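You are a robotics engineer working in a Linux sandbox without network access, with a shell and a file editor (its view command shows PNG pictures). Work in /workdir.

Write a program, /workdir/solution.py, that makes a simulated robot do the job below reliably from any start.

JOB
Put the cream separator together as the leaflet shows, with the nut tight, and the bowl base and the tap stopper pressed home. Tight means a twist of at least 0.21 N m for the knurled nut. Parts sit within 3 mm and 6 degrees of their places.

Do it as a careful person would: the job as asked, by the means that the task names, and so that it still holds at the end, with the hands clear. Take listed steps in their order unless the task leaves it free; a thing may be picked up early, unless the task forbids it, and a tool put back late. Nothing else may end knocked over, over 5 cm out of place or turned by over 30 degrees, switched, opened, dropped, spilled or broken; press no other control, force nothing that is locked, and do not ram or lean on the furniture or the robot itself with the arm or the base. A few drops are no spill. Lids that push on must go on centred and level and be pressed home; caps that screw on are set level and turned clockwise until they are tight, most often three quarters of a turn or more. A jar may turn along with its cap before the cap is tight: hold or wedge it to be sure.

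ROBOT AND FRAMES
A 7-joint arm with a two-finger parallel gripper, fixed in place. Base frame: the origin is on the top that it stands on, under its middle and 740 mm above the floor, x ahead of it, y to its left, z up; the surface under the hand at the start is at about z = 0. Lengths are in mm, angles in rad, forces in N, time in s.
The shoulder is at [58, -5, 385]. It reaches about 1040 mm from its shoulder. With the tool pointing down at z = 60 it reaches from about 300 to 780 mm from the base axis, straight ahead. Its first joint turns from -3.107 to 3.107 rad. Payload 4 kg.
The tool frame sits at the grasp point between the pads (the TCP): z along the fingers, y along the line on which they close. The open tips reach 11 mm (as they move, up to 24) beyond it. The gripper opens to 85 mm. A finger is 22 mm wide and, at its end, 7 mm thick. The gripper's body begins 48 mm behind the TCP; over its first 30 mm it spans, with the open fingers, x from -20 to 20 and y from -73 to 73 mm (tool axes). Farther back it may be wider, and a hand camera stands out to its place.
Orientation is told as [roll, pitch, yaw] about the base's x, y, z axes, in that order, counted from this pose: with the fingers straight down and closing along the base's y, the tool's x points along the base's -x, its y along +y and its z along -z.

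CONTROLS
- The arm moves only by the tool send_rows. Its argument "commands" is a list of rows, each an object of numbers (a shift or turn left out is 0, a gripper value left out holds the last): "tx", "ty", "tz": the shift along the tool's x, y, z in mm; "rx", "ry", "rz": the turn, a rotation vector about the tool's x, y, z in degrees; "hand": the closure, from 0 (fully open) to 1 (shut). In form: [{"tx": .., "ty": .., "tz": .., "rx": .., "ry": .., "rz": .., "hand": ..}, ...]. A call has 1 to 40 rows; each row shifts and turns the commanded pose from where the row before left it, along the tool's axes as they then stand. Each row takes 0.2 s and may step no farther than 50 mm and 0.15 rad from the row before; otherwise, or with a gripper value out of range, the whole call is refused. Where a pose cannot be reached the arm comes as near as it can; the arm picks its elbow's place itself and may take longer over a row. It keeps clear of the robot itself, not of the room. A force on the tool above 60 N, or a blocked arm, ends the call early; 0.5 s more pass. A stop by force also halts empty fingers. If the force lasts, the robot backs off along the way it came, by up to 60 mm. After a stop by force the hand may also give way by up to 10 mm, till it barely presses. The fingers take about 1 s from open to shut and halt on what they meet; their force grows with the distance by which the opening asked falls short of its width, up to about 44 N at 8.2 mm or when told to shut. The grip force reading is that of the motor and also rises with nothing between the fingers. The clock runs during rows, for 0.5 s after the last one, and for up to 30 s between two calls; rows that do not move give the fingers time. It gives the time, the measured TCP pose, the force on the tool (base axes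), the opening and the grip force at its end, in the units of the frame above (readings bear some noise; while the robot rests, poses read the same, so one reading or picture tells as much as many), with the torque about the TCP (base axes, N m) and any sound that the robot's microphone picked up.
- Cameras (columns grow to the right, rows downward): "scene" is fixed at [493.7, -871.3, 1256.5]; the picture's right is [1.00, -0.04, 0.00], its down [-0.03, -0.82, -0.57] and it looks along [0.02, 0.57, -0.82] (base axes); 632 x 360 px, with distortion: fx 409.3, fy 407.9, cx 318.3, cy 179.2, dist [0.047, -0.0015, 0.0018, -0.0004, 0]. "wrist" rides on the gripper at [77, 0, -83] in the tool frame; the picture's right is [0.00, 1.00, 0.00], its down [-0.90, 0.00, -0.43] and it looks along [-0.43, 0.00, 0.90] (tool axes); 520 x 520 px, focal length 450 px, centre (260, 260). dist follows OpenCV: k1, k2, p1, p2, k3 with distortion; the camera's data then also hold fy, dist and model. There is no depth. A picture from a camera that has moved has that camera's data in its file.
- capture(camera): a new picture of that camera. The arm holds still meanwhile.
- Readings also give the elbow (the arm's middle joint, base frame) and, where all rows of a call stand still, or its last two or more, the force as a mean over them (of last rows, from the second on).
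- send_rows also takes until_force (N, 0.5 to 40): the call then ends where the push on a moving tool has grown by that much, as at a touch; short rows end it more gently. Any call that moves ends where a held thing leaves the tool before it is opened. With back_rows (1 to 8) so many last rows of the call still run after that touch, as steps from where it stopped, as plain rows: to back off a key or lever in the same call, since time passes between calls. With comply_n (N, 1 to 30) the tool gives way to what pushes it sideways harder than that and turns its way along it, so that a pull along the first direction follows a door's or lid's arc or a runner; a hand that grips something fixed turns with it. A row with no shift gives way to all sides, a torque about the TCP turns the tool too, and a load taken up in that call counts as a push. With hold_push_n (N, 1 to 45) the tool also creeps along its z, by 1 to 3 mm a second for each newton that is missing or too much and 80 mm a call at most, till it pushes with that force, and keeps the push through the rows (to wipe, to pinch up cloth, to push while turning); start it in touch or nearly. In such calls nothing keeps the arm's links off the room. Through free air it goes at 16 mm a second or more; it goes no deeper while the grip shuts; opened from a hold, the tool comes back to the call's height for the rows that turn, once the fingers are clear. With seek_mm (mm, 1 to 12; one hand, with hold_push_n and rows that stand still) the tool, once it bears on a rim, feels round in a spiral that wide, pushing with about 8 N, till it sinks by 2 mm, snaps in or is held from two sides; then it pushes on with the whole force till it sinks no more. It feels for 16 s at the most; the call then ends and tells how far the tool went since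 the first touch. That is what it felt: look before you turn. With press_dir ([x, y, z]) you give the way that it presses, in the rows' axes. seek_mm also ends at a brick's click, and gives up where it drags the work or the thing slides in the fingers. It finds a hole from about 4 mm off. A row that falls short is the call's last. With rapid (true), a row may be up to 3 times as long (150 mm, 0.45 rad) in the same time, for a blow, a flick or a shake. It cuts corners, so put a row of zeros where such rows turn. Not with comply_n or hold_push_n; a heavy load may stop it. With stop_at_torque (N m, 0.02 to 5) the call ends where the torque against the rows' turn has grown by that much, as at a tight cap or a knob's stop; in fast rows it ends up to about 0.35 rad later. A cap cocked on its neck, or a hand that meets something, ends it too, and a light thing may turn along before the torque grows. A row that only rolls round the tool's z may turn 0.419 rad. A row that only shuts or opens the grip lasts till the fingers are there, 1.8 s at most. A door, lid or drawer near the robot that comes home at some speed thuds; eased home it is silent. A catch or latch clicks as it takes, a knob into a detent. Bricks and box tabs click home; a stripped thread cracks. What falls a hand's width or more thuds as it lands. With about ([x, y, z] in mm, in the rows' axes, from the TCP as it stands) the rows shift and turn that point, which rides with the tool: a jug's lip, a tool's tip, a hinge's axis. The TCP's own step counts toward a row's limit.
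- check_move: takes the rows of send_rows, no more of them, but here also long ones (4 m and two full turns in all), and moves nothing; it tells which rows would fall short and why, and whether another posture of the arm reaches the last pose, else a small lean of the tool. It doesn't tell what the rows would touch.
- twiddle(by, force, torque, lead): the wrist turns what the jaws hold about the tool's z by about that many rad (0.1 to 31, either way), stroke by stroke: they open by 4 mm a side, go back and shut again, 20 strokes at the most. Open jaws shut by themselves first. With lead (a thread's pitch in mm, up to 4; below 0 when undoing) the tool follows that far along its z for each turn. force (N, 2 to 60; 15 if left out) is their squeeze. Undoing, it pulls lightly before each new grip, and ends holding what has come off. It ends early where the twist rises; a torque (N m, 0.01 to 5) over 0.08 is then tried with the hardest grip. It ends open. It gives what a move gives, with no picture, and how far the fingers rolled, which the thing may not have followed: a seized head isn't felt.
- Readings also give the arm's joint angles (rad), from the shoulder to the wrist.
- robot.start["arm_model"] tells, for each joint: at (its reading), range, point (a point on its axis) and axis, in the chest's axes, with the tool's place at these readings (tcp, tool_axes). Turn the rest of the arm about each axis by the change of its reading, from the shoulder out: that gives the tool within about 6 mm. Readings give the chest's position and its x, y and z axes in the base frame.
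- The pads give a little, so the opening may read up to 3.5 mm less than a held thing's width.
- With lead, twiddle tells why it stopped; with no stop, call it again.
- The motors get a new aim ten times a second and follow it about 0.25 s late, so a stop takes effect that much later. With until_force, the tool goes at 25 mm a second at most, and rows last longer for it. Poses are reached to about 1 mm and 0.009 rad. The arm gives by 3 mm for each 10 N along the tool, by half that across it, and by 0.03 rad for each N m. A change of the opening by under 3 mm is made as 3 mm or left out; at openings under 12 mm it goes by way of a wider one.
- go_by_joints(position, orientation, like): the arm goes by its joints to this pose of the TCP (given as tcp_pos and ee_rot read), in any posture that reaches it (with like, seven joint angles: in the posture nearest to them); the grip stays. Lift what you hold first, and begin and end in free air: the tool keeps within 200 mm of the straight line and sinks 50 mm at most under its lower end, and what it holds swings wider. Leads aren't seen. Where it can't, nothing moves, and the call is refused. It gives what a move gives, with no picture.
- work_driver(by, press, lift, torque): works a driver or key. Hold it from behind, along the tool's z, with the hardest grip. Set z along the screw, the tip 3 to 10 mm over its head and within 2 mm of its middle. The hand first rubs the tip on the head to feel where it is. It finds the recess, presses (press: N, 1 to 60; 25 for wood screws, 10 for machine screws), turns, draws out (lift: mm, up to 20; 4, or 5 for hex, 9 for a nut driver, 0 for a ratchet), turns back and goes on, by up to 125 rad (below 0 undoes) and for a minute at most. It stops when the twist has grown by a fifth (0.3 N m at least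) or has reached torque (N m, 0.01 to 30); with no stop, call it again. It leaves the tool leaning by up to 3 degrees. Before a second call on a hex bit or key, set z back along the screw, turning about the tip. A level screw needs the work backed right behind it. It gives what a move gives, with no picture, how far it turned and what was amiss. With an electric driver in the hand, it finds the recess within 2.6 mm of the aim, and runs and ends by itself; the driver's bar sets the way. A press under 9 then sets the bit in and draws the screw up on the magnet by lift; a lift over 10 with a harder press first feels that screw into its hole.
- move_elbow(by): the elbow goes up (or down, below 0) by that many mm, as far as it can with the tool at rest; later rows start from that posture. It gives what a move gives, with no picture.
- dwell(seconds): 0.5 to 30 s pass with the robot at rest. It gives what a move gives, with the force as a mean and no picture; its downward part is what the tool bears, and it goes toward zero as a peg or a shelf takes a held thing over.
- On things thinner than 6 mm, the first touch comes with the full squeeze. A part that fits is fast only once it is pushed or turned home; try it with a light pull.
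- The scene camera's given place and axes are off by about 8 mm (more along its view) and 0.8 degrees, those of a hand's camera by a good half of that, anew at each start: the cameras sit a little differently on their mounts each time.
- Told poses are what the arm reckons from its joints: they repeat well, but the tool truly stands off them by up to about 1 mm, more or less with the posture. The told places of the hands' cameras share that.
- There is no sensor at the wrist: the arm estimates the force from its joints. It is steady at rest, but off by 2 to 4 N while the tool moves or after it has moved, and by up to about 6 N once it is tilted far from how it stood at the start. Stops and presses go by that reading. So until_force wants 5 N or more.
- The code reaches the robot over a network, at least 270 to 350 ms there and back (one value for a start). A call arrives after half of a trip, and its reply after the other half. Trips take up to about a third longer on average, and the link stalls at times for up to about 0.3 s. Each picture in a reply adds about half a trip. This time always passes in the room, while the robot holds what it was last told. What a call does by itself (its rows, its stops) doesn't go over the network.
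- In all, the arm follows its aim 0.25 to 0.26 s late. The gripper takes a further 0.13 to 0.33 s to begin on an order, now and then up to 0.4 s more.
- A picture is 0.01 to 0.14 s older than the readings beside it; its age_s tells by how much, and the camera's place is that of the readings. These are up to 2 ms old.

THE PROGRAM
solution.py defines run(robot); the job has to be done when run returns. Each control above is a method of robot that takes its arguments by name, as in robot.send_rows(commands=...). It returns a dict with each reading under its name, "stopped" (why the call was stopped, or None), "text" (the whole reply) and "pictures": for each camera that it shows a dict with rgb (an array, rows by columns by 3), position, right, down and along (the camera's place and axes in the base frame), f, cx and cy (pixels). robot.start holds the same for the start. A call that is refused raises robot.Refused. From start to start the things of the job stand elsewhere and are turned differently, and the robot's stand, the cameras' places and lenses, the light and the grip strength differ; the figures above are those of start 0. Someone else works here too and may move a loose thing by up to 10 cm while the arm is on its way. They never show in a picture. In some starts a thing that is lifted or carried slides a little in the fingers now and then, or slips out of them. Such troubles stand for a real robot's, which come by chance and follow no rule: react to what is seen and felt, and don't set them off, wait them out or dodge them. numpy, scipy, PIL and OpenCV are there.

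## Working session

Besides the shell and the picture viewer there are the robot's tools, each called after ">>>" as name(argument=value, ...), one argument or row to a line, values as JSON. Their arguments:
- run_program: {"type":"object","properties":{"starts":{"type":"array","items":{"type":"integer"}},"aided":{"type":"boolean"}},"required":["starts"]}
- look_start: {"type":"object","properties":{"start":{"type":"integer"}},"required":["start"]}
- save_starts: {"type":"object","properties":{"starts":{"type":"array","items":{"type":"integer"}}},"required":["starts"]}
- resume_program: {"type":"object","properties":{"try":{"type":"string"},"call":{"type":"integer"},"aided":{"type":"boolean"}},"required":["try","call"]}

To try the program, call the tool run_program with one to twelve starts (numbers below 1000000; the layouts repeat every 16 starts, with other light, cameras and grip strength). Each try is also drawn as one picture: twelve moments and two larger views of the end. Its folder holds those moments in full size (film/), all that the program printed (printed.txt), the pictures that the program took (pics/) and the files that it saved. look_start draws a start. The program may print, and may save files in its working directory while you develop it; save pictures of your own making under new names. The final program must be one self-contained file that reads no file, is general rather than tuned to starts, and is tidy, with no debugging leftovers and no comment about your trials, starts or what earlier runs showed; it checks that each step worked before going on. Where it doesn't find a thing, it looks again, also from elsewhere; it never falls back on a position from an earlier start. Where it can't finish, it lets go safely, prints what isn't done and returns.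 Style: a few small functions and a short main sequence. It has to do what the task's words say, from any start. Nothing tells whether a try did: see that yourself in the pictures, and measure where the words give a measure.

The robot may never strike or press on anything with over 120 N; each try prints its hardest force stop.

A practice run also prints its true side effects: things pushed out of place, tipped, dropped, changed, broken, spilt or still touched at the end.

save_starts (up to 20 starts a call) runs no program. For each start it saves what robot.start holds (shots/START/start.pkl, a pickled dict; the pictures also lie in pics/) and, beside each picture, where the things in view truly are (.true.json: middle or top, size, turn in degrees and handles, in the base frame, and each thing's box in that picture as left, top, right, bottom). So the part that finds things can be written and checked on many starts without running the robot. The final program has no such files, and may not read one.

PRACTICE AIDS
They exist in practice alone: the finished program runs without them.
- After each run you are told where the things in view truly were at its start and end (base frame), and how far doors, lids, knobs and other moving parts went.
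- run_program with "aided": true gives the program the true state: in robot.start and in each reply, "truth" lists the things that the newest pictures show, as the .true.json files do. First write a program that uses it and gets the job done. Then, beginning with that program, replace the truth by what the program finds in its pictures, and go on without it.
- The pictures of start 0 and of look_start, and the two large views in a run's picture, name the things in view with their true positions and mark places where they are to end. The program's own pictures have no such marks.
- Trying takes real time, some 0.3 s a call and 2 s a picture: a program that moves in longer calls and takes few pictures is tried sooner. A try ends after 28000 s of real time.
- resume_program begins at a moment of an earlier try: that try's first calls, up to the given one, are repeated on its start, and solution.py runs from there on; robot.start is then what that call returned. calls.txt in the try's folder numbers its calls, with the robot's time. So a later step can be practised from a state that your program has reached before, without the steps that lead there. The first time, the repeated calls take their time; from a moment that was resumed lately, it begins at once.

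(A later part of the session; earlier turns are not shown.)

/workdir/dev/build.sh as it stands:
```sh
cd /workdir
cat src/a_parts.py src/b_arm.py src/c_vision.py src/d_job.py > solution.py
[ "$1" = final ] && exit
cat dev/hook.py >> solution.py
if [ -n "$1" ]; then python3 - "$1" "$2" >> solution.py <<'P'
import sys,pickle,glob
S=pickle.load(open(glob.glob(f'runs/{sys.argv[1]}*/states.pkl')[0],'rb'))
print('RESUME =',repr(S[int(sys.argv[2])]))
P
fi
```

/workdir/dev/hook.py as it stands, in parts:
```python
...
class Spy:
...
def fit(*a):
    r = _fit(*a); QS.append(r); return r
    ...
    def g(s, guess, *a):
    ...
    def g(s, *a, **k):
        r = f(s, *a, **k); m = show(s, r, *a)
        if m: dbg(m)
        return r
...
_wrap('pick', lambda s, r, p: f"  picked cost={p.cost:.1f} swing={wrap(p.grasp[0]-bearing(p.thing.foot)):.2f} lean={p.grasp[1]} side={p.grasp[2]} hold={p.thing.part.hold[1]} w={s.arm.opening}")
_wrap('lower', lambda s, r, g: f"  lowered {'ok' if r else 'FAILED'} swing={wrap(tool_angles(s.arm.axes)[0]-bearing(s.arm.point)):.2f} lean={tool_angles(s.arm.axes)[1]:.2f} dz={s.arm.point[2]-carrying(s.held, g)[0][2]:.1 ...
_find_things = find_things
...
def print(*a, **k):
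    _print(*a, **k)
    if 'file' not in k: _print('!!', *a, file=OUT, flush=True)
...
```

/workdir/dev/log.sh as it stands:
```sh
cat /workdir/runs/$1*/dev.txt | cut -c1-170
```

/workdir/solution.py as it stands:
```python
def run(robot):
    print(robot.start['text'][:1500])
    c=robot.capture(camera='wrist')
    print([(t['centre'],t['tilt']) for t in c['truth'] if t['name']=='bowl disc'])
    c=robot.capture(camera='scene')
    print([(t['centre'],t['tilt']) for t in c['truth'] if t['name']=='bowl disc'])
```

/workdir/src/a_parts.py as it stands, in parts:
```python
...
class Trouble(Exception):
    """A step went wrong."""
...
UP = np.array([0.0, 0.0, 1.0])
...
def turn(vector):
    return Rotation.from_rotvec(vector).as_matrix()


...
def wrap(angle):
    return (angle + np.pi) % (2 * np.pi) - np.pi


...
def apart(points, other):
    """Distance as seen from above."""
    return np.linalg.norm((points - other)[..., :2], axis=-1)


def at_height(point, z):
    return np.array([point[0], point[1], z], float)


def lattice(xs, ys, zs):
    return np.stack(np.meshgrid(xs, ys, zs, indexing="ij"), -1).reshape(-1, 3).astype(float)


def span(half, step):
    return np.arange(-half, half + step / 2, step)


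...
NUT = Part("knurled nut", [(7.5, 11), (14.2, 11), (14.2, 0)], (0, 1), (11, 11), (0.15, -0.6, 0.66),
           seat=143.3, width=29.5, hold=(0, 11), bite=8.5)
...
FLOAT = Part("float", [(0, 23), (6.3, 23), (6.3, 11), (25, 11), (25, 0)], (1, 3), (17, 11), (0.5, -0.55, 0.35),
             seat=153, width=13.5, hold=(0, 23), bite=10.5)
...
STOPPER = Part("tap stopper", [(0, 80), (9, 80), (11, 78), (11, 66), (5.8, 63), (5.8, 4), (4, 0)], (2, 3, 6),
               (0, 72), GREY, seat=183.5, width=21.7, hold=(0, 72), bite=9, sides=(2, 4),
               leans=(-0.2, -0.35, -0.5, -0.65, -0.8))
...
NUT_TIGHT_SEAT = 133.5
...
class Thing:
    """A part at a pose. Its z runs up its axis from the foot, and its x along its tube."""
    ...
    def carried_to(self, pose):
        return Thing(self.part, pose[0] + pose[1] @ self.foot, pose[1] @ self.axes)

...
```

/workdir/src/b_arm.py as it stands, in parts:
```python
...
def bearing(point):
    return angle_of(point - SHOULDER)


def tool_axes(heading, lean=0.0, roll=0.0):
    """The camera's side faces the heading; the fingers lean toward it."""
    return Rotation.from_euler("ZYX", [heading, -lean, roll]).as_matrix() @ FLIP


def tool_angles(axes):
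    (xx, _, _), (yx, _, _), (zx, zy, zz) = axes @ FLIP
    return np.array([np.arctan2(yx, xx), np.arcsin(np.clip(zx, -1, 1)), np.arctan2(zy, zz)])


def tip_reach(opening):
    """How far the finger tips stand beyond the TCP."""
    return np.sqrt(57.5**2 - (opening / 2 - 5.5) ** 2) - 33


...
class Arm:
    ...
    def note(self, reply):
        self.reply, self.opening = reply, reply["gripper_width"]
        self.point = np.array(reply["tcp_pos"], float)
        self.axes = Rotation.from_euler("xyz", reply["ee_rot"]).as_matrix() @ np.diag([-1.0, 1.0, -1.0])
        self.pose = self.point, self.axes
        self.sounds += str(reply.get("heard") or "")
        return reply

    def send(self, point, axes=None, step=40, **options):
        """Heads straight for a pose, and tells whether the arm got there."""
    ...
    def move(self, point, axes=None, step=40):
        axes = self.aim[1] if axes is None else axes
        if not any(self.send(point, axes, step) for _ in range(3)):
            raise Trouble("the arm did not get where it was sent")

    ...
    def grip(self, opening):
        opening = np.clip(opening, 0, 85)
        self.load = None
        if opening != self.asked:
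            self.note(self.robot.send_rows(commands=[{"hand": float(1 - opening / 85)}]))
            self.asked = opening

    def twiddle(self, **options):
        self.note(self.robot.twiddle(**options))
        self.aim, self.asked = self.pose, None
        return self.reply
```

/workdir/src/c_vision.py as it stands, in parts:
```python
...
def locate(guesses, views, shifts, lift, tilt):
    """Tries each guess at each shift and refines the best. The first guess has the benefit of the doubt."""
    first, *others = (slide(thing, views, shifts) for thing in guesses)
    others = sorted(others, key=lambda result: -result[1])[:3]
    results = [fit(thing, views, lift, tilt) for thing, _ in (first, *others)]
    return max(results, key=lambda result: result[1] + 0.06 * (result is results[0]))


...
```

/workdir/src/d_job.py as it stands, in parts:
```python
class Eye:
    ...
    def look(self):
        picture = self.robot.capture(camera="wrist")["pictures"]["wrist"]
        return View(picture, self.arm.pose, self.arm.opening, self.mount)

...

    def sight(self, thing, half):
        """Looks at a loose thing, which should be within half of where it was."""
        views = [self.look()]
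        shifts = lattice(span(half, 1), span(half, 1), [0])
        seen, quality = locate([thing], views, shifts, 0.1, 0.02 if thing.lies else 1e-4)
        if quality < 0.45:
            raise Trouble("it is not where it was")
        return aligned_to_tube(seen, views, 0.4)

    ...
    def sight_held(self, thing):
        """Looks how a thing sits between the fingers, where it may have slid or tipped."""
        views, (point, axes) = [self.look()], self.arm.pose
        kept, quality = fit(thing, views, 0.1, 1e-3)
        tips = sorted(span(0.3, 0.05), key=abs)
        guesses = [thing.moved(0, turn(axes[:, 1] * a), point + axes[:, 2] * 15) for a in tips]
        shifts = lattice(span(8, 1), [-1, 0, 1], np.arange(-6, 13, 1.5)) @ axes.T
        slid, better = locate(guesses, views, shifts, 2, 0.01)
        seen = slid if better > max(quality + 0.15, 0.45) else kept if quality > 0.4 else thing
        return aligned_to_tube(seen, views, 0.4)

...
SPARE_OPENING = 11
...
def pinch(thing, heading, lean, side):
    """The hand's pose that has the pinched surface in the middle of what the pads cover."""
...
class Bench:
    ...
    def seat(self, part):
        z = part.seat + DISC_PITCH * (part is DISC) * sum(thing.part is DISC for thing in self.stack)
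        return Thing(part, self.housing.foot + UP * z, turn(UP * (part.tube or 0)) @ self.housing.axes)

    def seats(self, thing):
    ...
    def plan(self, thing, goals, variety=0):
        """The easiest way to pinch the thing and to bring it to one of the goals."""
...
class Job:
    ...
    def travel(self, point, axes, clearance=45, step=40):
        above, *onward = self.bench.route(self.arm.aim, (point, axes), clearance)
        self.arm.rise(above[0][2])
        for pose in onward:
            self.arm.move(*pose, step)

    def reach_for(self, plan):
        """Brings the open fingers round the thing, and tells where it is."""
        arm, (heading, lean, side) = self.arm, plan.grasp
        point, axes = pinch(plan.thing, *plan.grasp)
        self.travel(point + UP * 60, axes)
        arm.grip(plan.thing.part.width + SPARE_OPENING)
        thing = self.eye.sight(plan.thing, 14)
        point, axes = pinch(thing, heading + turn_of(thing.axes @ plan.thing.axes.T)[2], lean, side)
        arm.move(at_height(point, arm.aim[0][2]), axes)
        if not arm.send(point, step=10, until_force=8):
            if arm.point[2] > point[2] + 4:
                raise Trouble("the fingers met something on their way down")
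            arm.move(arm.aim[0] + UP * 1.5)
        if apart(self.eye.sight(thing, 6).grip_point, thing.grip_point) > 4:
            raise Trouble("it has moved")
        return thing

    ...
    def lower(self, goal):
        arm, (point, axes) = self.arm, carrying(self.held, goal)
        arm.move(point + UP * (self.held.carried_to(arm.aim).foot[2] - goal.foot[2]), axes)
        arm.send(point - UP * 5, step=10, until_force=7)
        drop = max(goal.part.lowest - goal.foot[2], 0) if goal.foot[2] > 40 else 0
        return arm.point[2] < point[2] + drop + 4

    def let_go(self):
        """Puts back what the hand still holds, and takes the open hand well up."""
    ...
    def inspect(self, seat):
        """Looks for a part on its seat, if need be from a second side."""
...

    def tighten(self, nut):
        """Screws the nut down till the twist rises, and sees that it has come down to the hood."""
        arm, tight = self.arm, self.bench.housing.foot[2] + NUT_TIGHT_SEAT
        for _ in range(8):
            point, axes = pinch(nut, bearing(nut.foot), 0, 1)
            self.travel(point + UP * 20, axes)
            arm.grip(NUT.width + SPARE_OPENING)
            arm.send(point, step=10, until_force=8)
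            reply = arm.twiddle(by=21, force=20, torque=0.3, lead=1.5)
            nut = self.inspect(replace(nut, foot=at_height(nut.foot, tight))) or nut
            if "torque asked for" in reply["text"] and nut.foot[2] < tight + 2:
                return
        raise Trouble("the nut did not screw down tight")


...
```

```bash
cd /workdir; bash dev/log.sh 032
```

```text
== knurled nut #0 t=0 real=385 cpu=1
  [0] #4 loose q=0.85/0.85 d=[-0.4 -0.1 -0. ] turn=[-0. -0.  0.] at=[823.1  98.6   0. ] 
  [1] #7 loose q=0.73/0.73 d=[-0.3  0.1 -0. ] turn=[-0. -0.  0.] at=[822.7  98.7   0. ] 
  picked cost=0.6 swing=-0.07 lean=0.3 side=1 hold=11 w=29.7
  [2] #13 held q=0.63/0.64 d=[ 0.3 -0.   0. ] turn=[-0.  0. -0.] at=[513.   45.3 164.8] 
    #15 send [7] p=[507.6, 45.6, 170.7] F=[-0.8, -0.3, 1.4] w=29.0   stopped in row 3: force
  lowered ok swing=-0.05 lean=0.30 dz=-0.7
  [4] #22 seated q=0.81/0.81 d=[-0.2 -0.3 -0. ] turn=[-0.2 -0.5  0. ] at=[512.3  45.5 142.8] 
    #26 twid [21, 20, 0.3, 1.5] p=[512.4, 45.8, 166.4] F=[-1.5, -0.1, 0.2] w=44.4  16.232 None
  [6] #33 seated q=0.82/0.82 d=[-0.1  0.1  5.7] turn=[ 0.  -0.1  0. ] at=[512.1  45.6 138.6] 
    #37 twid [21, 20, 0.3, 1.5] p=[512.4, 45.6, 160.9] F=[-0.1, -0.5, -0.8] w=43.8  16.232 None
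  [8] #44 seated q=0.68/0.68 d=[0.4 0.1 2.8] turn=[ 0.1 -0.4  0. ] at=[512.6  45.7 135.8] 
    #48 twid [21, 20, 0.3, 1.5] p=[512.8, 45.8, 160.8] F=[-0.6, -0.5, -0.1] w=43.8  5.219 the twist at the wrist rose to the torque asked for
  [10] #54 seated q=0.82/0.82 d=[-0.  -0.2  1.2] turn=[ 0.1 -0.4  0. ] at=[512.7  45.6 134.1] 
== milk spout #54 t=777.3 real=1339 cpu=5
  [11] #57 loose q=0.72/0.72 d=[-0.2 -0.3 -0.1] turn=[-0.   0.   0.6] at=[539.  166.3  -0.2] err [-0.5 -0.6 -0.5] tilt 0 yaw 0.3
  [12] #60 loose NONE q=0.44/0.44 d=[-0.1 -0.1  0. ] turn=[-0. -0.  0.] at=[538.8 166.2  -0.2] err [-0.6 -0.6 -0.4] tilt 0 yaw 0.3
!! milk spout: it is not where it was
  [14] #69 seated NONE q=0.17/0.25 d=[-3.8 -9.5 -4.9] turn=[-4.7  4.6  0.1] at=[505.1  32.9  65.8] err [ -67.6 -169.3   68.4] tilt 0 yaw -122.8
  [16] #74 seated NONE q=0.20/0.24 d=[  5.6 -12.6  -5.8] turn=[ 2.2 -4.8 -0. ] at=[521.5  34.8  64.9] err [ -54.7 -170.    62.8] tilt 0 yaw -122.9
loose 6/6 k tank[ 243 -152    0]  spout[539 166   0]  spout[784 412   0] hamber[381 -66   0] float[901 200   0] topper[ 220 -259   10]
  [25] #95 loose q=0.88/0.88 d=[-0.1 -0.  -0. ] turn=[-0.   0.   0.6] at=[539.  166.3  -0.1] err [-0.5 -0.5 -0.4] tilt 0 yaw 0.3
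  [26] #98 loose q=0.83/0.83 d=[-0.1 -0.3 -0. ] turn=[-0.  0.  0.] at=[538.9 166.   -0.1] err [-0.6 -0.9 -0.4] tilt 0 yaw 0.3
  picked cost=7.9 swing=0.24 lean=0.3 side=-1 hold=41.5 w=4.9
  [27] #103 held q=0.56/0.67 d=[-0.5 -1.6  0. ] turn=[ 0.  0. -0.] at=[512.8  44.5 173.1] err [ 0.5 -0.5 -1.1] tilt 2 yaw 0.3
    #105 send [7] p=[568.3, 51.4, 118.5] F=[-1.6, 0.3, 0.6] w=4.9   stopped in row 11: force
  lowered ok swing=-1.66 lean=0.30 dz=0.6
  [29] #112 seated q=0.83/0.83 d=[0.8 0.2 0.1] turn=[ 0.5 -0.2  0.6] at=[513.2  46.3  70.5] err [-0.1  0.  -1. ] tilt 0 yaw 0.6
== cream spout #112 t=895.1 real=1474 cpu=16
  [30] #116 loose q=0.78/0.78 d=[-0.4  0.1 -0. ] turn=[ 0. -0.  0.] at=[783.5 412.4   0.1] err [ 0.  -0.9 -0.4] tilt 0 yaw 0.5
  [31] #119 loose q=0.72/0.72 d=[ 0.2  0.4 -0. ] turn=[0. 0. 0.] at=[783.7 412.8   0. ] err [ 0.2 -0.5 -0.5] tilt 0 yaw 0.5
  picked cost=2.8 swing=0.85 lean=0.6 side=-1 hold=45 w=5.6
  [32] #125 held q=0.28/0.77 d=[-0.8 -3.   0.2] turn=[-0.1  0.2  0. ] at=[511.8  42.9 173.2] err [ 0.  -1.5 -0.5] tilt 1 yaw -1.9
    #127 send [7] p=[563.6, 24.8, 154.9] F=[0.3, 1.1, 0.9] w=5.6   stopped in row 8: force
  lowered ok swing=-2.18 lean=0.59 dz=0.4
  [34] #134 seated q=0.97/0.97 d=[ 1.5  0.6 -0.3] turn=[-0.1  0.1  1.7] at=[513.8  46.3 104.7] err [-0.5 -0.4 -0.9] tilt 0 yaw -0.3
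== float chamber #134 t=941.9 real=1527 cpu=17
  [35] #137 loose q=0.87/0.87 d=[-0.2 -0.3 -0. ] turn=[ 0.  0. -0.] at=[380.5 -66.8  -0.1] err [-0.5 -0.8 -0.6] tilt 0
  [36] #140 loose q=0.63/0.63 d=[-0.1 -0.   0. ] turn=[ 0.  0. -0.] at=[380.5 -66.8  -0.1] err [-0.5 -0.8 -0.6] tilt 0
  picked cost=0.1 swing=-0.01 lean=0 side=1 hold=37 w=3.8
  [37] #145 held q=0.48/0.52 d=[ 0.6 -0.5  0. ] turn=[ 0.  0. -0.] at=[513.1  44.7 173.1] err [-0.9 -0.3 -0.4] tilt 0
    #147 send [7] p=[514.3, -8.4, 185.3] F=[-1.3, 0.1, 1.3] w=3.8   stopped in row 4: force
  lowered ok swing=0.07 lean=-0.00 dz=0.4
  [39] #154 seated q=0.81/0.81 d=[ 0.1 -0.2  0.1] turn=[ 0.5 -0.2 -0. ] at=[512.6  45.9 142.5] err [-0.5 -0.3 -1. ] tilt 0
== float #154 t=974.9 real=1570 cpu=19
  [40] #158 loose q=0.86/0.86 d=[ 0.3 -0.6 -0. ] turn=[-0. -0.  0.] at=[901.  199.1  -0. ] err [-0.  -0.9 -0.5] tilt 0
  [41] #161 loose q=0.81/0.81 d=[-0.   0.2 -0. ] turn=[-0.  0. -0.] at=[900.9 199.3  -0.1] err [-0.1 -0.7 -0.6] tilt 0
  picked cost=2.3 swing=0.08 lean=0.6 side=1 hold=23 w=14.0
  [42] #167 held q=0.79/0.79 d=[ 0.4  0.1 -0. ] turn=[0. 0. 0.] at=[512.1  45.8 199. ] err [ 0.  -0.2  0.5] tilt 0
    #169 send [7] p=[503.8, 48.6, 191.3] F=[0.1, -0.1, 0.0] w=14.0   stopped in row 6: force
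  lowered ok swing=-0.32 lean=0.60 dz=0.6
  [44] #176 seated q=0.71/0.71 d=[-0.8  0.4  0. ] turn=[-0.2  0.4 -0. ] at=[511.4  46.1 152.5] err [-0.5 -0.9 -1. ] tilt 0
== milk tank #176 t=1011.7 real=1610 cpu=20
  [45] #180 loose q=0.89/0.89 d=[-0.  -0.2 -0.1] turn=[-0. -0. -0.] at=[ 243.1 -151.8    0. ] err [-0.9  0.2 -0.5] tilt 0
  [46] #183 loose q=0.83/0.83 d=[-0.1 -0.3 -0.1] turn=[ 0. -0.  0.] at=[ 243.  -152.1   -0. ] err [-1.  -0.1 -0.5] tilt 0
  picked cost=0.1 swing=-0.83 lean=0 side=-1 hold=73 w=5.2
  [47] #189 held q=0.80/0.86 d=[-1.  -0.2 -0.1] turn=[ 0.1 -0.  -0. ] at=[510.4  47.2 197.8] err [-0.6 -1.   0.3] tilt 1
    #191 send [7] p=[488.5, 120.8, 245.6] F=[-0.2, 0.3, -1.5] w=5.2   stopped in row 4: force
  lowered ok swing=0.04 lean=0.00 dz=0.7
  [49] #197 seated q=0.94/0.94 d=[-2.1 -0.1 -0.2] turn=[ 0.  -0.1  0. ] at=[510.3  45.7 172.3] err [-0.7 -0.3 -1.2] tilt 0
== tap stopper #197 t=1049.0 real=1646 cpu=22
  [51] #203 lying q=0.71/0.71 d=[ 3.9  0.2 -1.9] turn=[-1.7  0.6  0.3] at=[ 223.  -258.3    5.5] 
  [52] #206 loose q=0.69/0.69 d=[ 0.3  0.7 -0. ] turn=[ 0.2 -0.1  0.1] at=[ 223.3 -257.6    5.7] 
  [53] #209 loose q=0.49/0.49 d=[ 1.2  4.2 -0. ] turn=[ 0.4 -0.1  0.7] at=[ 223.7 -253.2    6.3] 
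!! tap stopper: it has moved
  [55] #218 seated NONE q=0.10/0.16 d=[12.9 10.2  0.1] turn=[-2.3  4.1 -0. ] at=[520.1  53.1 183.3] 
  [57] #223 seated NONE q=0.10/0.18 d=[14.3 -2.1 -5.3] turn=[-2.3  3.9  0. ] at=[521.7  40.8 177.9] 
loose 1/1 topper[ 217 -264    7]
  [67] #247 lying q=0.71/0.71 d=[ 6.3  5.2 -1.5] turn=[ 0.2 -0.   0.5] at=[ 223.2 -258.7    6. ] 
  [68] #250 loose q=0.71/0.71 d=[-0.1  0.  -0. ] turn=[ 0.2 -0.1  0. ] at=[ 223.  -258.6    6.3] 
  [69] #253 loose q=0.65/0.65 d=[ 0.5  1.1 -0. ] turn=[-0.  0. -0.] at=[ 223.5 -257.5    6.3] 
  picked cost=2.0 swing=-0.90 lean=-0.35 side=1 hold=72 w=21.7
  [70] #259 held q=0.57/0.64 d=[ 0.1  0.6 -0. ] turn=[-0. -0.  0.] at=[512.6  46.5 264.6] 
    #261 send [7] p=[509.8, 61.2, 281.1] F=[1.4, -0.4, -1.1] w=21.7   stopped in row 8: force
  lowered FAILED swing=-1.51 lean=1.15 dz=17.7
  [71] #263 held q=0.59/0.68 d=[-0.4 -0.8  0. ] turn=[ 0. -0. -0.] at=[512.1  45.1 265. ] 
    #265 send [7] p=[508.7, 63.1, 265.1] F=[1.3, 0.8, 1.1] w=21.7   stopped in row 9: force
  lowered ok swing=-1.52 lean=1.16 dz=1.7
  [73] #272 seated q=0.69/0.69 d=[-0.5  0.4  0.1] turn=[0. 0. 0.] at=[511.8  46.2 183.1] 
    #276 send [40] p=[512.6, 45.1, 287.0] F=[-1.6, 0.5, 1.4] w=0.0 snap  stopped in row 7: force
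end #280 t=1209.9 real=1807 cpu=33
```

```bash
cd /workdir && sed -n 296,303p runs/032_start0/calls.txt; cat src/a_parts.py src/b_arm.py > solution.py; cat >> solution.py <<'P'
import time
def run(robot):
    arm=Arm(robot); c=np.array([512.4,45.8,0]); b=bearing(c)
    z=142.8+2.5+tip_reach(29.5)
    arm.move(at_height(c,z+25),tool_axes(b+2.4)); arm.grip(40)
    arm.send(at_height(c,z),step=10,until_force=8)
    t0=time.time()
    for i in range(10):
        arm.grip(25)
        r=arm.note(robot.send_rows(commands=[{'rz':23}]*12,stop_at_torque=0.12))
        print(i,r['clock'],round(time.time()-t0),r['tcp_pos'],r['ft_force'],r['moment'],r['gripper_width'],r['grip_force'],r['joint angles'][6],r.get('heard'),r['stopped'])
        arm.grip(40)
        if r['stopped']: break
        r=arm.note(robot.send_rows(commands=[{'rz':-23}]*12+[{'tz':1.1}]))
    for tq in (0.3,0.45,0.6,0.9,1.3):
        r=arm.twiddle(by=6,force=20,torque=tq,lead=1.5)
        print(tq,r['clock'],round(time.time()-t0),r['tcp_pos'],r['fingers rolled'],r.get('heard'),r['stopped'])
        if tq==0.3: print(r['text'])
P
```

```text
296 552.3 s capture
297 553.9 s send_rows
298 554.2 s capture
299 556.4 s send_rows
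300 557.4 s send_rows
301 559.4 s send_rows
302 625.1 s twiddle
303 633.9 s send_rows
```

>>> resume_program(
  try="032_start0",
  call=298,
)

```text
start 0: the program ran to its end; ended at 726 s after 11 calls; force stops 0; side effects: none; picture: runs/033_start0/film.png
truly, at the start (base frame, mm): sealing ring middle [333.0, -416.0, 20.0], turned 48.0 degrees; milk distributor middle [424.0, 105.0, 28.0], turned 39.0 degrees; bowl disc middle [389.0, -361.0, 27.0], turned 48.0 degrees; bowl disc middle [441.0, -303.0, 27.0], turned 48.0 degrees; bowl disc middle [493.0, -245.0, 27.0], turned 48.0 degrees; bowl disc middle [546.0, -187.0, 27.0], turned 48.0 degrees; bowl disc middle [333.0, -311.0, 27.0], turned 48.0 degrees; bowl disc middle [385.0, -253.0, 27.0], turned 48.0 degrees; bowl disc middle [437.0, -195.0, 27.0], turned 48.0 degrees; top disc middle [489.0, -137.0, 31.0], turned 48.0 degrees; bowl hood middle [584.0, -52.0, 34.0], turned 51.0 degrees; milk spout middle [567.0, 176.0, 21.0], turned -72.0 degrees; cream spout middle [765.0, 391.0, 23.0], turned 140.0 degrees; float chamber middle [381.0, -66.0, 19.0], turned 47.0 degrees; float middle [901.0, 200.0, 12.0], turned 141.0 degrees; milk tank middle [244.0, -152.0, 37.0], turned 47.0 degrees
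truly, at the end (base frame, mm): sealing ring middle [513.0, 46.0, 63.0], turned 85.0 degrees; bowl hood middle [513.0, 47.0, 99.0], turned 66.0 degrees; milk spout middle [567.0, 176.0, 21.0], turned -72.0 degrees; cream spout middle [765.0, 391.0, 23.0], turned 140.0 degrees; float chamber middle [381.0, -66.0, 19.0], turned 47.0 degrees; float middle [901.0, 200.0, 12.0], turned 141.0 degrees; milk tank middle [244.0, -152.0, 37.0], turned 47.0 degrees; bowl base middle [513.0, 46.0, 99.0], turned 31.0 degrees; knurled nut middle [513.0, 46.0, 140.0], turned -3.0 degrees; tap stopper middle [211.0, -296.0, 9.0], turned 7.0 degrees; cream separator leaflet middle [290.0, 208.0, 133.0], turned 45.0 degrees; draining board middle [412.0, -279.0, 18.0], turned 48.0 degrees
0 566.9 42 [512.7, 45.8, 168.9] [-0.8, -0.2, -0.1] [-0.25, -0.05, -0.09] 28.7 20.9 0.45 None stopped in row 6: the torque grew by the amount asked; the commanded pose is now the measured one
0.3 592.0 181 [512.5, 45.9, 168.1] 6.004 None None
clock: 592.0
tcp_pos: [512.5, 45.9, 168.1]
ee_rot: [-0.004, -0.012, 0.708]
ft_force: [-0.3, -0.7, 0.0]
mean force: [-0.3, -0.7, 0.07]
moment: [0.01, 0.07, -0.02]
gripper_width: 42.7
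grip_force: 0.1
joint angles: [0.592, 0.75, 0.77, 1.834, -0.702, 0.838, -1.901]
elbow: [305.0, 156.0, 688.8]
chest position: [0.0, 0.0, 384.8]
chest axes: [[1.0, 0.0, 0.0], [0.0, 1.0, 0.0], [0.0, 0.0, 1.0]]
fingers rolled: 6.004
strokes: 3
0.45 624.5 335 [512.1, 46.1, 167.6] 6.004 None None
0.6 658.1 487 [512.0, 45.9, 166.6] 6.004 None None
0.9 691.7 654 [512.1, 45.8, 165.5] 6.004 None None
1.3 726.2 817 [512.1, 45.6, 165.1] 6.004 None None
```

```bash
cd /workdir && sed -i 's/stop_at_torque=0.12/stop_at_torque=0.25/; s/for i in range(10):/for i in range(7):/; s/for tq in (0.3,0.45,0.6,0.9,1.3):/for tq in (0.3,0.45,0.6,0.9):/; s/by=6,/by=9,/; s/if tq==0.3: print(r\[.text.\])//' solution.py
```

```text
(no output)
```

>>> resume_program(
  try="032_start0",
  call=298,
)

```text
start 0: the program ran to its end; ended at 763 s after 35 calls; force stops 0; side effects: none; picture: runs/034_start0/film.png
truly, at the start (base frame, mm): sealing ring middle [333.0, -416.0, 20.0], turned 48.0 degrees; milk distributor middle [424.0, 105.0, 28.0], turned 39.0 degrees; bowl disc middle [389.0, -361.0, 27.0], turned 48.0 degrees; bowl disc middle [441.0, -303.0, 27.0], turned 48.0 degrees; bowl disc middle [493.0, -245.0, 27.0], turned 48.0 degrees; bowl disc middle [546.0, -187.0, 27.0], turned 48.0 degrees; bowl disc middle [333.0, -311.0, 27.0], turned 48.0 degrees; bowl disc middle [385.0, -253.0, 27.0], turned 48.0 degrees; bowl disc middle [437.0, -195.0, 27.0], turned 48.0 degrees; top disc middle [489.0, -137.0, 31.0], turned 48.0 degrees; bowl hood middle [584.0, -52.0, 34.0], turned 51.0 degrees; milk spout middle [567.0, 176.0, 21.0], turned -72.0 degrees; cream spout middle [765.0, 391.0, 23.0], turned 140.0 degrees; float chamber middle [381.0, -66.0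, 19.0], turned 47.0 degrees; float middle [901.0, 200.0, 12.0], turned 141.0 degrees; milk tank middle [244.0, -152.0, 37.0], turned 47.0 degrees
truly, at the end (base frame, mm): sealing ring middle [513.0, 46.0, 63.0], turned 85.0 degrees; bowl hood middle [513.0, 47.0, 99.0], turned 65.0 degrees; milk spout middle [567.0, 176.0, 21.0], turned -72.0 degrees; cream spout middle [765.0, 391.0, 23.0], turned 140.0 degrees; float chamber middle [381.0, -66.0, 19.0], turned 47.0 degrees; float middle [901.0, 200.0, 12.0], turned 141.0 degrees; milk tank middle [244.0, -152.0, 37.0], turned 47.0 degrees; bowl base middle [513.0, 46.0, 99.0], turned 31.0 degrees; knurled nut middle [513.0, 46.0, 139.0], turned 15.0 degrees; tap stopper middle [211.0, -296.0, 9.0], turned 7.0 degrees; cream separator leaflet middle [290.0, 208.0, 133.0], turned 45.0 degrees; draining board middle [412.0, -279.0, 18.0], turned 48.0 degrees
0 568.9 60 [512.5, 46.1, 168.9] [0.5, 0.3, -0.3] [-0.26, -0.08, 0.05] 28.3 19.9 -1.574 None None
1 583.0 124 [512.4, 45.7, 167.6] [-1.0, -0.7, 0.0] [-0.24, -0.08, 0.02] 29.7 21.2 -1.522 None None
2 595.4 174 [512.5, 45.7, 167.6] [-1.6, -2.1, 0.4] [-0.12, -0.16, -0.07] 28.3 17.1 -1.614 None None
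3 608.4 231 [512.3, 45.6, 165.6] [-1.7, 0.2, 0.2] [-0.22, -0.19, 0.0] 29.7 21.1 -1.503 None None
4 621.4 283 [512.6, 45.8, 164.9] [-2.7, -1.3, 0.3] [-0.12, -0.38, -0.06] 29.7 20.5 -1.552 None None
5 633.7 337 [512.1, 45.6, 162.9] [-0.6, -3.8, -0.9] [-0.05, -0.03, -0.03] 28.7 21.4 -1.576 None None
6 646.2 395 [512.5, 46.0, 162.5] [-0.9, -1.6, 0.6] [0.03, -0.09, -0.06] 29.7 20.5 -1.585 None None
0.3 672.5 520 [512.9, 45.7, 161.2] 4.311 None the twist at the wrist rose to the torque asked for
0.45 686.8 599 [512.5, 45.9, 161.1] 0.401 None the twist at the wrist rose to the torque asked for
0.6 699.6 665 [512.5, 46.2, 161.0] 0.017 None the twist at the wrist rose to the torque asked for
0.9 762.8 1027 [512.3, 46.3, 160.8] 9.006 None None
```

```bash
cd /workdir && python3 - <<'P'
s=open('src/b_arm.py').read()
s=s.replace('''    def twiddle(self, **options):''','''    def roll(self, swing, sink=0.0, **options):
        """Rolls the upright hand to a heading counted from its bearing, and then sinks it a little."""
        angle = float(np.degrees(wrap(tool_angles(self.axes)[0] - bearing(self.point)) - swing))
        count = int(abs(angle) / 23) + 1
        self.note(self.robot.send_rows(commands=[{"rz": angle / count}] * count + [{"tz": sink}], **options))
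        self.aim = self.pose
        return not self.reply["stopped"]

    def twiddle(self, **options):''')
open('src/b_arm.py','w').write(s)
s=open('src/d_job.py').read()
a=s.index("    def tighten(self, nut):"); b=s.index("def run(robot):")
s=s[:a]+'''    def spin_down(self, nut):
        """Runs the loose nut down its thread in long, light strokes till it begins to bear."""
        arm, (point, axes) = self.arm, pinch(nut, bearing(nut.foot) + 2.2, 0, 1)
        self.travel(point + UP * 20, axes)
        arm.grip(NUT.width + SPARE_OPENING)
        arm.send(point, step=10, until_force=8)
        for _ in range(int(nut.foot[2] - NUT_TIGHT_SEAT)):
            arm.grip(NUT.width - 4.5)
            free = arm.roll(-2.2, stop_at_torque=0.25)
            arm.grip(NUT.width + SPARE_OPENING)
            arm.roll(2.2, sink=1.0 * free)
            if not free:
                break

    def tighten(self, nut):
        """Screws the nut down till the twist rises, and sees that it has come down onto the hood."""
        tight = replace(nut, foot=self.bench.housing.foot + UP * NUT_TIGHT_SEAT)
        for _ in range(5):
            self.spin_down(nut)
            reply = self.arm.twiddle(by=8, force=20, torque=0.4, lead=1.5)
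            nut = self.inspect(tight) or nut
            if "torque asked for" in reply["text"] and nut.foot[2] < tight.foot[2] + 2:
                return
        raise Trouble("the nut did not screw down tight")


'''+s[b:]
s=s.replace('''        if apart(self.eye.sight(thing, 6).grip_point, thing.grip_point) > 4:
            raise Trouble("it has moved")
''','')
s=s.replace('''    def sight(self, thing, half):
        """Looks at a loose thing, which should be within half of where it was."""
        views = [self.look()]
        shifts = lattice(span(half, 1), span(half, 1), [0])
''','''    def sight(self, thing):
        """Looks at a loose thing, which should be about where it was."""
        views = [self.look()]
        shifts = lattice(span(14, 1), span(14, 1), [0])
''').replace("self.eye.sight(plan.thing, 14)","self.eye.sight(plan.thing)")
s=s.replace("kept, quality = fit(thing, views, 0.1, 1e-3)","kept, quality = locate([thing], views, lattice(span(4, 0.5), span(4, 0.5), [0]), 0.1, 1e-3)")
s=s.replace('''        return Thing(part, self.housing.foot + UP * z, turn(UP * (part.tube or 0)) @ self.housing.axes)
''','''        centre = self.stack[-1].foot if part in (FLOAT, STOPPER) else self.housing.foot
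        return Thing(part, at_height(centre, self.housing.foot[2] + z), turn(UP * (part.tube or 0)) @ self.housing.axes)
''')
s=s.replace('''        arm.move(point + UP * (self.held.carried_to(arm.aim).foot[2] - goal.foot[2]), axes)
''','''        arm.move(point + UP * (self.held.carried_to(arm.aim).foot[2] - goal.foot[2]), axes)
        miss = at_height(goal.foot - self.held.carried_to(arm.pose).foot, 0)
        if np.linalg.norm(miss) > 0.7:
            arm.move(arm.aim[0] + miss, axes)
            point = at_height(arm.aim[0], point[2])
''')
open('src/d_job.py','w').write(s)
s=open('dev/hook.py').read()
s=s.replace('''[0][2]:.1f}")''','''[0][2]:.1f} miss={(s.held.carried_to(s.arm.pose).foot-g.foot)[:2]}")''')
s=s.replace('''return r
    setattr(Job, name, g)''','''return r
    setattr(Job, name, g)''')
open('dev/hook.py','w').write(s)
P
bash dev/build.sh && python3 -c "import solution"; rm -f dev.txt
```

```text
(no output)
```

>>> run_program(
  starts=[1,2,13,14],
  aided=true,
)

```text
start 1: the program ran to its end; ended at 1091 s after 533 calls; force stops 0; side effects: none; picture: runs/035_start1/film.png
truly, at the start (base frame, mm): sealing ring middle [314.0, -421.0, 20.0], turned 44.0 degrees; milk distributor middle [597.0, -61.0, 28.0], turned -9.0 degrees; bowl disc middle [373.0, -370.0, 27.0], turned 44.0 degrees; bowl disc middle [429.0, -316.0, 27.0], turned 44.0 degrees; bowl disc middle [485.0, -261.0, 27.0], turned 44.0 degrees; bowl disc middle [541.0, -207.0, 27.0], turned 44.0 degrees; bowl disc middle [320.0, -316.0, 27.0], turned 44.0 degrees; bowl disc middle [376.0, -262.0, 27.0], turned 44.0 degrees; bowl disc middle [432.0, -207.0, 27.0], turned 44.0 degrees; top disc middle [487.0, -152.0, 31.0], turned 44.0 degrees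; bowl hood middle [883.0, 219.0, 34.0], turned 134.0 degrees; milk spout middle [649.0, 167.0, 21.0], turned 75.0 degrees; cream spout middle [754.0, 363.0, 23.0], turned -68.0 degrees; float chamber middle [372.0, -5.0, 19.0], turned 145.0 degrees; float middle [856.0, 112.0, 12.0], turned -52.0 degrees; milk tank middle [259.0, -162.0, 37.0], turned 51.0 degrees
truly, at the end (base frame, mm): milk spout middle [505.0, 19.0, 92.0], turned 164.0 degrees; cream spout middle [538.0, 60.0, 128.0], turned -60.0 degrees; float chamber middle [514.0, 46.0, 162.0], turned 160.0 degrees; milk tank middle [515.0, 45.0, 210.0], turned 138.0 degrees; tap stopper middle [515.0, 45.0, 223.0], turned 105.0 degrees; cream separator leaflet middle [315.0, 257.0, 133.0], turned 51.0 degrees
bowl disc: it slipped out of the fingers

start 2: the program ran to its end; ended at 1101 s after 562 calls; force stops 0; side effects: none; picture: runs/035_start2/film.png
truly, at the start (base frame, mm): sealing ring middle [517.0, -71.0, 20.0], turned 87.0 degrees; milk distributor middle [448.0, 342.0, 28.0], turned 97.0 degrees; bowl disc middle [525.0, 7.0, 27.0], turned 87.0 degrees; bowl disc middle [529.0, 85.0, 27.0], turned 87.0 degrees; bowl disc middle [532.0, 163.0, 27.0], turned 87.0 degrees; bowl disc middle [536.0, 241.0, 27.0], turned 87.0 degrees; bowl disc middle [449.0, 10.0, 27.0], turned 87.0 degrees; bowl disc middle [453.0, 88.0, 27.0], turned 87.0 degrees; bowl disc middle [456.0, 166.0, 27.0], turned 87.0 degrees; top disc middle [460.0, 244.0, 31.0], turned 87.0 degrees; bowl hood middle [511.0, 667.0, 34.0], turned 120.0 degrees; milk spout middle [307.0, 553.0, 21.0], turned -97.0 degrees; cream spout middle [298.0, 810.0, 23.0], turned -139.0 degrees;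 float chamber middle [294.0, 237.0, 19.0], turned 157.0 degrees; float middle [498.0, 775.0, 12.0], turned -26.0 degrees; milk tank middle [279.0, 47.0, 37.0], turned 87.0 degrees
truly, at the end (base frame, mm): milk spout middle [343.0, 370.0, 92.0], turned -151.0 degrees; cream spout middle [338.0, 422.0, 128.0], turned -16.0 degrees; float chamber middle [330.0, 395.0, 162.0], turned 157.0 degrees; milk tank middle [331.0, 395.0, 210.0], turned -128.0 degrees; tap stopper middle [331.0, 395.0, 223.0], turned -100.0 degrees; cream separator leaflet middle [59.0, 445.0, 133.0], turned 90.0 degrees
milk tank: it slipped out of the fingers

start 13: the program ran to its end; ended at 1116 s after 524 calls; force stops 0; side effects: none; picture: runs/035_start13/film.png
truly, at the start (base frame, mm): sealing ring middle [311.0, -415.0, 20.0], turned 47.0 degrees; milk distributor middle [601.0, -9.0, 28.0], turned 39.0 degrees; bowl disc middle [368.0, -362.0, 27.0], turned 47.0 degrees; bowl disc middle [422.0, -305.0, 27.0], turned 47.0 degrees; bowl disc middle [475.0, -248.0, 27.0], turned 47.0 degrees; bowl disc middle [529.0, -191.0, 27.0], turned 47.0 degrees; bowl disc middle [313.0, -310.0, 27.0], turned 47.0 degrees; bowl disc middle [366.0, -253.0, 27.0], turned 47.0 degrees; bowl disc middle [420.0, -196.0, 27.0], turned 47.0 degrees; top disc middle [473.0, -139.0, 31.0], turned 47.0 degrees; bowl hood middle [818.0, 141.0, 34.0], turned -44.0 degrees; milk spout middle [565.0, 189.0, 21.0], turned 31.0 degrees; cream spout middle [716.0, 369.0, 23.0], turned -136.0 degrees; float chamber middle [389.0, 32.0, 19.0], turned -113.0 degrees; float middle [915.0, 185.0, 12.0], turned -72.0 degrees; milk tank middle [243.0, -153.0, 37.0], turned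 63.0 degrees
truly, at the end (base frame, mm): milk spout middle [506.0, 17.0, 92.0], turned 167.0 degrees; cream spout middle [539.0, 58.0, 128.0], turned -61.0 degrees; float chamber middle [513.0, 45.0, 162.0], turned -84.0 degrees; milk tank middle [513.0, 44.0, 210.0], turned 162.0 degrees; tap stopper middle [513.0, 44.0, 223.0], turned 100.0 degrees; cream separator leaflet middle [277.0, 218.0, 133.0], turned 42.0 degrees

start 14: the program ran to its end; ended at 1261 s after 650 calls; force stops 0; side effects: none; picture: runs/035_start14/film.png
truly, at the start (base frame, mm): sealing ring middle [274.0, -448.0, 20.0], turned 45.0 degrees; milk distributor middle [593.0, -115.0, 28.0], turned 154.0 degrees; bowl disc middle [333.0, -396.0, 27.0], turned 45.0 degrees; bowl disc middle [388.0, -340.0, 27.0], turned 45.0 degrees; bowl disc middle [443.0, -285.0, 27.0], turned 45.0 degrees; bowl disc middle [498.0, -230.0, 27.0], turned 45.0 degrees; bowl disc middle [279.0, -342.0, 27.0], turned 45.0 degrees; bowl disc middle [334.0, -287.0, 27.0], turned 45.0 degrees; bowl disc middle [389.0, -231.0, 27.0], turned 45.0 degrees; top disc middle [444.0, -176.0, 31.0], turned 45.0 degrees; bowl hood middle [764.0, 72.0, 34.0], turned 49.0 degrees; milk spout middle [595.0, 137.0, 21.0], turned -122.0 degrees; cream spout middle [772.0, 307.0, 23.0], turned 144.0 degrees; float chamber middle [338.0, -106.0, 19.0], turned 45.0 degrees; float middle [900.0, 152.0, 12.0], turned -56.0 degrees; milk tank middle [157.0, -213.0, 37.0], turned 46.0 degrees
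truly, at the end (base frame, mm): milk spout middle [470.0, -17.0, 92.0], turned 166.0 degrees; cream spout middle [503.0, 27.0, 128.0], turned -57.0 degrees; float chamber middle [479.0, 10.0, 162.0], turned 60.0 degrees; milk tank middle [479.0, 9.0, 210.0], turned 44.0 degrees; tap stopper middle [504.0, -38.0, 221.0], turned -107.0 degrees; cream separator leaflet middle [347.0, 284.0, 133.0], turned 52.0 degrees
tap stopper: it is not where it was
tap stopper: it is not where it was
tap stopper: it is not where it was
tap stopper: it is not where it was
Stopped: the arm did not get where it was sent. Not done: tap stopper.
```

```bash
cd /workdir; for d in runs/035*; do echo $d; grep -E '!!|^end|FAILED|NONE|^housing' $d/dev.txt | cut -c1-150; done
```

```text
runs/035_start1
housing [512.8  47.2  -0.2] front -45 mount [-3.1 -3.8  0.6  2.3  0.8  4.8]
!! bowl disc: it slipped out of the fingers
  [38] #143 seated NONE q=0.69/0.69 d=[ 0.3 -0.8 -3.8] turn=[ 0.4 -0.1 -0. ] at=[513.1  46.4  74.4] err [0.1 1.3 0.4] tilt 0
  [40] #148 seated NONE q=0.69/0.69 d=[ 0.4 -0.9 -3.6] turn=[0.5 0.2 0. ] at=[513.1  46.3  74.6] err [0.2 1.2 0.6] tilt 0
end #533 t=1091.0 real=1676 cpu=59
runs/035_start13
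housing [512.4  46.8   0.2] front -45 mount [-6.1  2.9 -7.   1.8  0.8  6. ]
  lowered FAILED swing=0.00 lean=-0.21 dz=6.6 miss=[ 1.  -1.4]
  lowered FAILED swing=-0.00 lean=-0.16 dz=5.7 miss=[-1.1 -1.2]
  [105] #511 seated NONE q=0.45/0.50 d=[ 0.3 -0.3  0.6] turn=[-1.3  1.5  0. ] at=[511.2  42.5 184.3] 
end #524 t=1116.3 real=1788 cpu=52
runs/035_start14
housing [477.8  10.8  -0.3] front -45 mount [-0.4  1.6  0.3  3.6  6.4  2.8]
  lowered FAILED swing=-1.51 lean=0.77 dz=21.1 miss=[-0.9 -0.4]
  [104] #510 seated NONE q=0.14/0.14 d=[7.6 0.6 2.3] turn=[-2.2  4.6 -0. ] at=[481.    8.6 185.7] 
  [106] #515 seated NONE q=0.12/0.13 d=[-0.7  1.3 -1.4] turn=[-4.4  0.7 -0. ] at=[477.6   6.5 182. ] 
  [116] #540 lying NONE q=0.28/0.28 d=[ 1.7 -0.3 -3.7] turn=[ 1.6  1.4 -0.4] at=[858.2 420.   -4.6] 
!! tap stopper: it is not where it was
  [118] #547 seated NONE q=0.11/0.14 d=[ 5.2 -6.6 -1.3] turn=[ 2.3  3.9 -0. ] at=[479.4   7.1 182.1] 
  [120] #552 seated NONE q=0.12/0.13 d=[-0.9  0.8 -1.1] turn=[-4.1  0.6 -0. ] at=[477.5   6.4 182.3] 
  [130] #575 lying NONE q=0.35/0.35 d=[ 9.9  4.1 -2.4] turn=[ 0.2  0.1 -4.1] at=[935.3 333.9   6.1] 
!! tap stopper: it is not where it was
  [132] #582 seated NONE q=0.10/0.14 d=[ 5.  -6.8 -1.8] turn=[ 2.8  3.8 -0. ] at=[479.4   7.6 181.6] 
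  [134] #587 seated NONE q=0.13/0.13 d=[-0.9  1.4 -2.1] turn=[-4.4  0.6 -0. ] at=[477.5   6.6 181.3] 
  [144] #610 lying NONE q=0.29/0.37 d=[-8.1  7.5 12. ] turn=[-1.6 -1.7 -1.2] at=[902.4 366.2  22.7] 
!! tap stopper: it is not where it was
  [146] #617 seated NONE q=0.17/0.17 d=[-2.7 -1.3 -3. ] turn=[-0.3  0.4  0. ] at=[476.    9.1 180.2] 
  [148] #622 seated NONE q=0.14/0.14 d=[-0.4  0.3  0. ] turn=[-0.4  0.8 -0. ] at=[477.8  10.6 183.2] 
  [158] #645 lying NONE q=0.19/0.19 d=[ 4.8 -4.  -3.3] turn=[ 1.8 -1.6  3.1] at=[958.9 419.8   5.7] 
!! tap stopper: it is not where it was
!! Stopped: the arm did not get where it was sent. Not done: tap stopper.
end #650 t=1261.0 real=1904 cpu=81
runs/035_start2
housing [329.9 394.4  -0.1] front 0 mount [ 2.   2.7  4.  -8.   7.5  4.4]
!! milk tank: it slipped out of the fingers
  [95] #461 seated NONE q=0.17/0.22 d=[-3.5 -4.  -5.8] turn=[ 2.4 -3.1  0. ] at=[330.3 393.4 167.2] err [ 49.3 340.9 166.6] tilt 0
  [97] #466 seated NONE q=0.17/0.18 d=[-4.1 -3.  -0.6] turn=[ 3.3 -4.2  0. ] at=[331.1 395.6 172.7] err [ 49.5 342.5 172. ] tilt 0
  lowered FAILED swing=-0.12 lean=0.00 dz=5.4 miss=[2. 1.]
end #562 t=1100.4 real=1783 cpu=58
```

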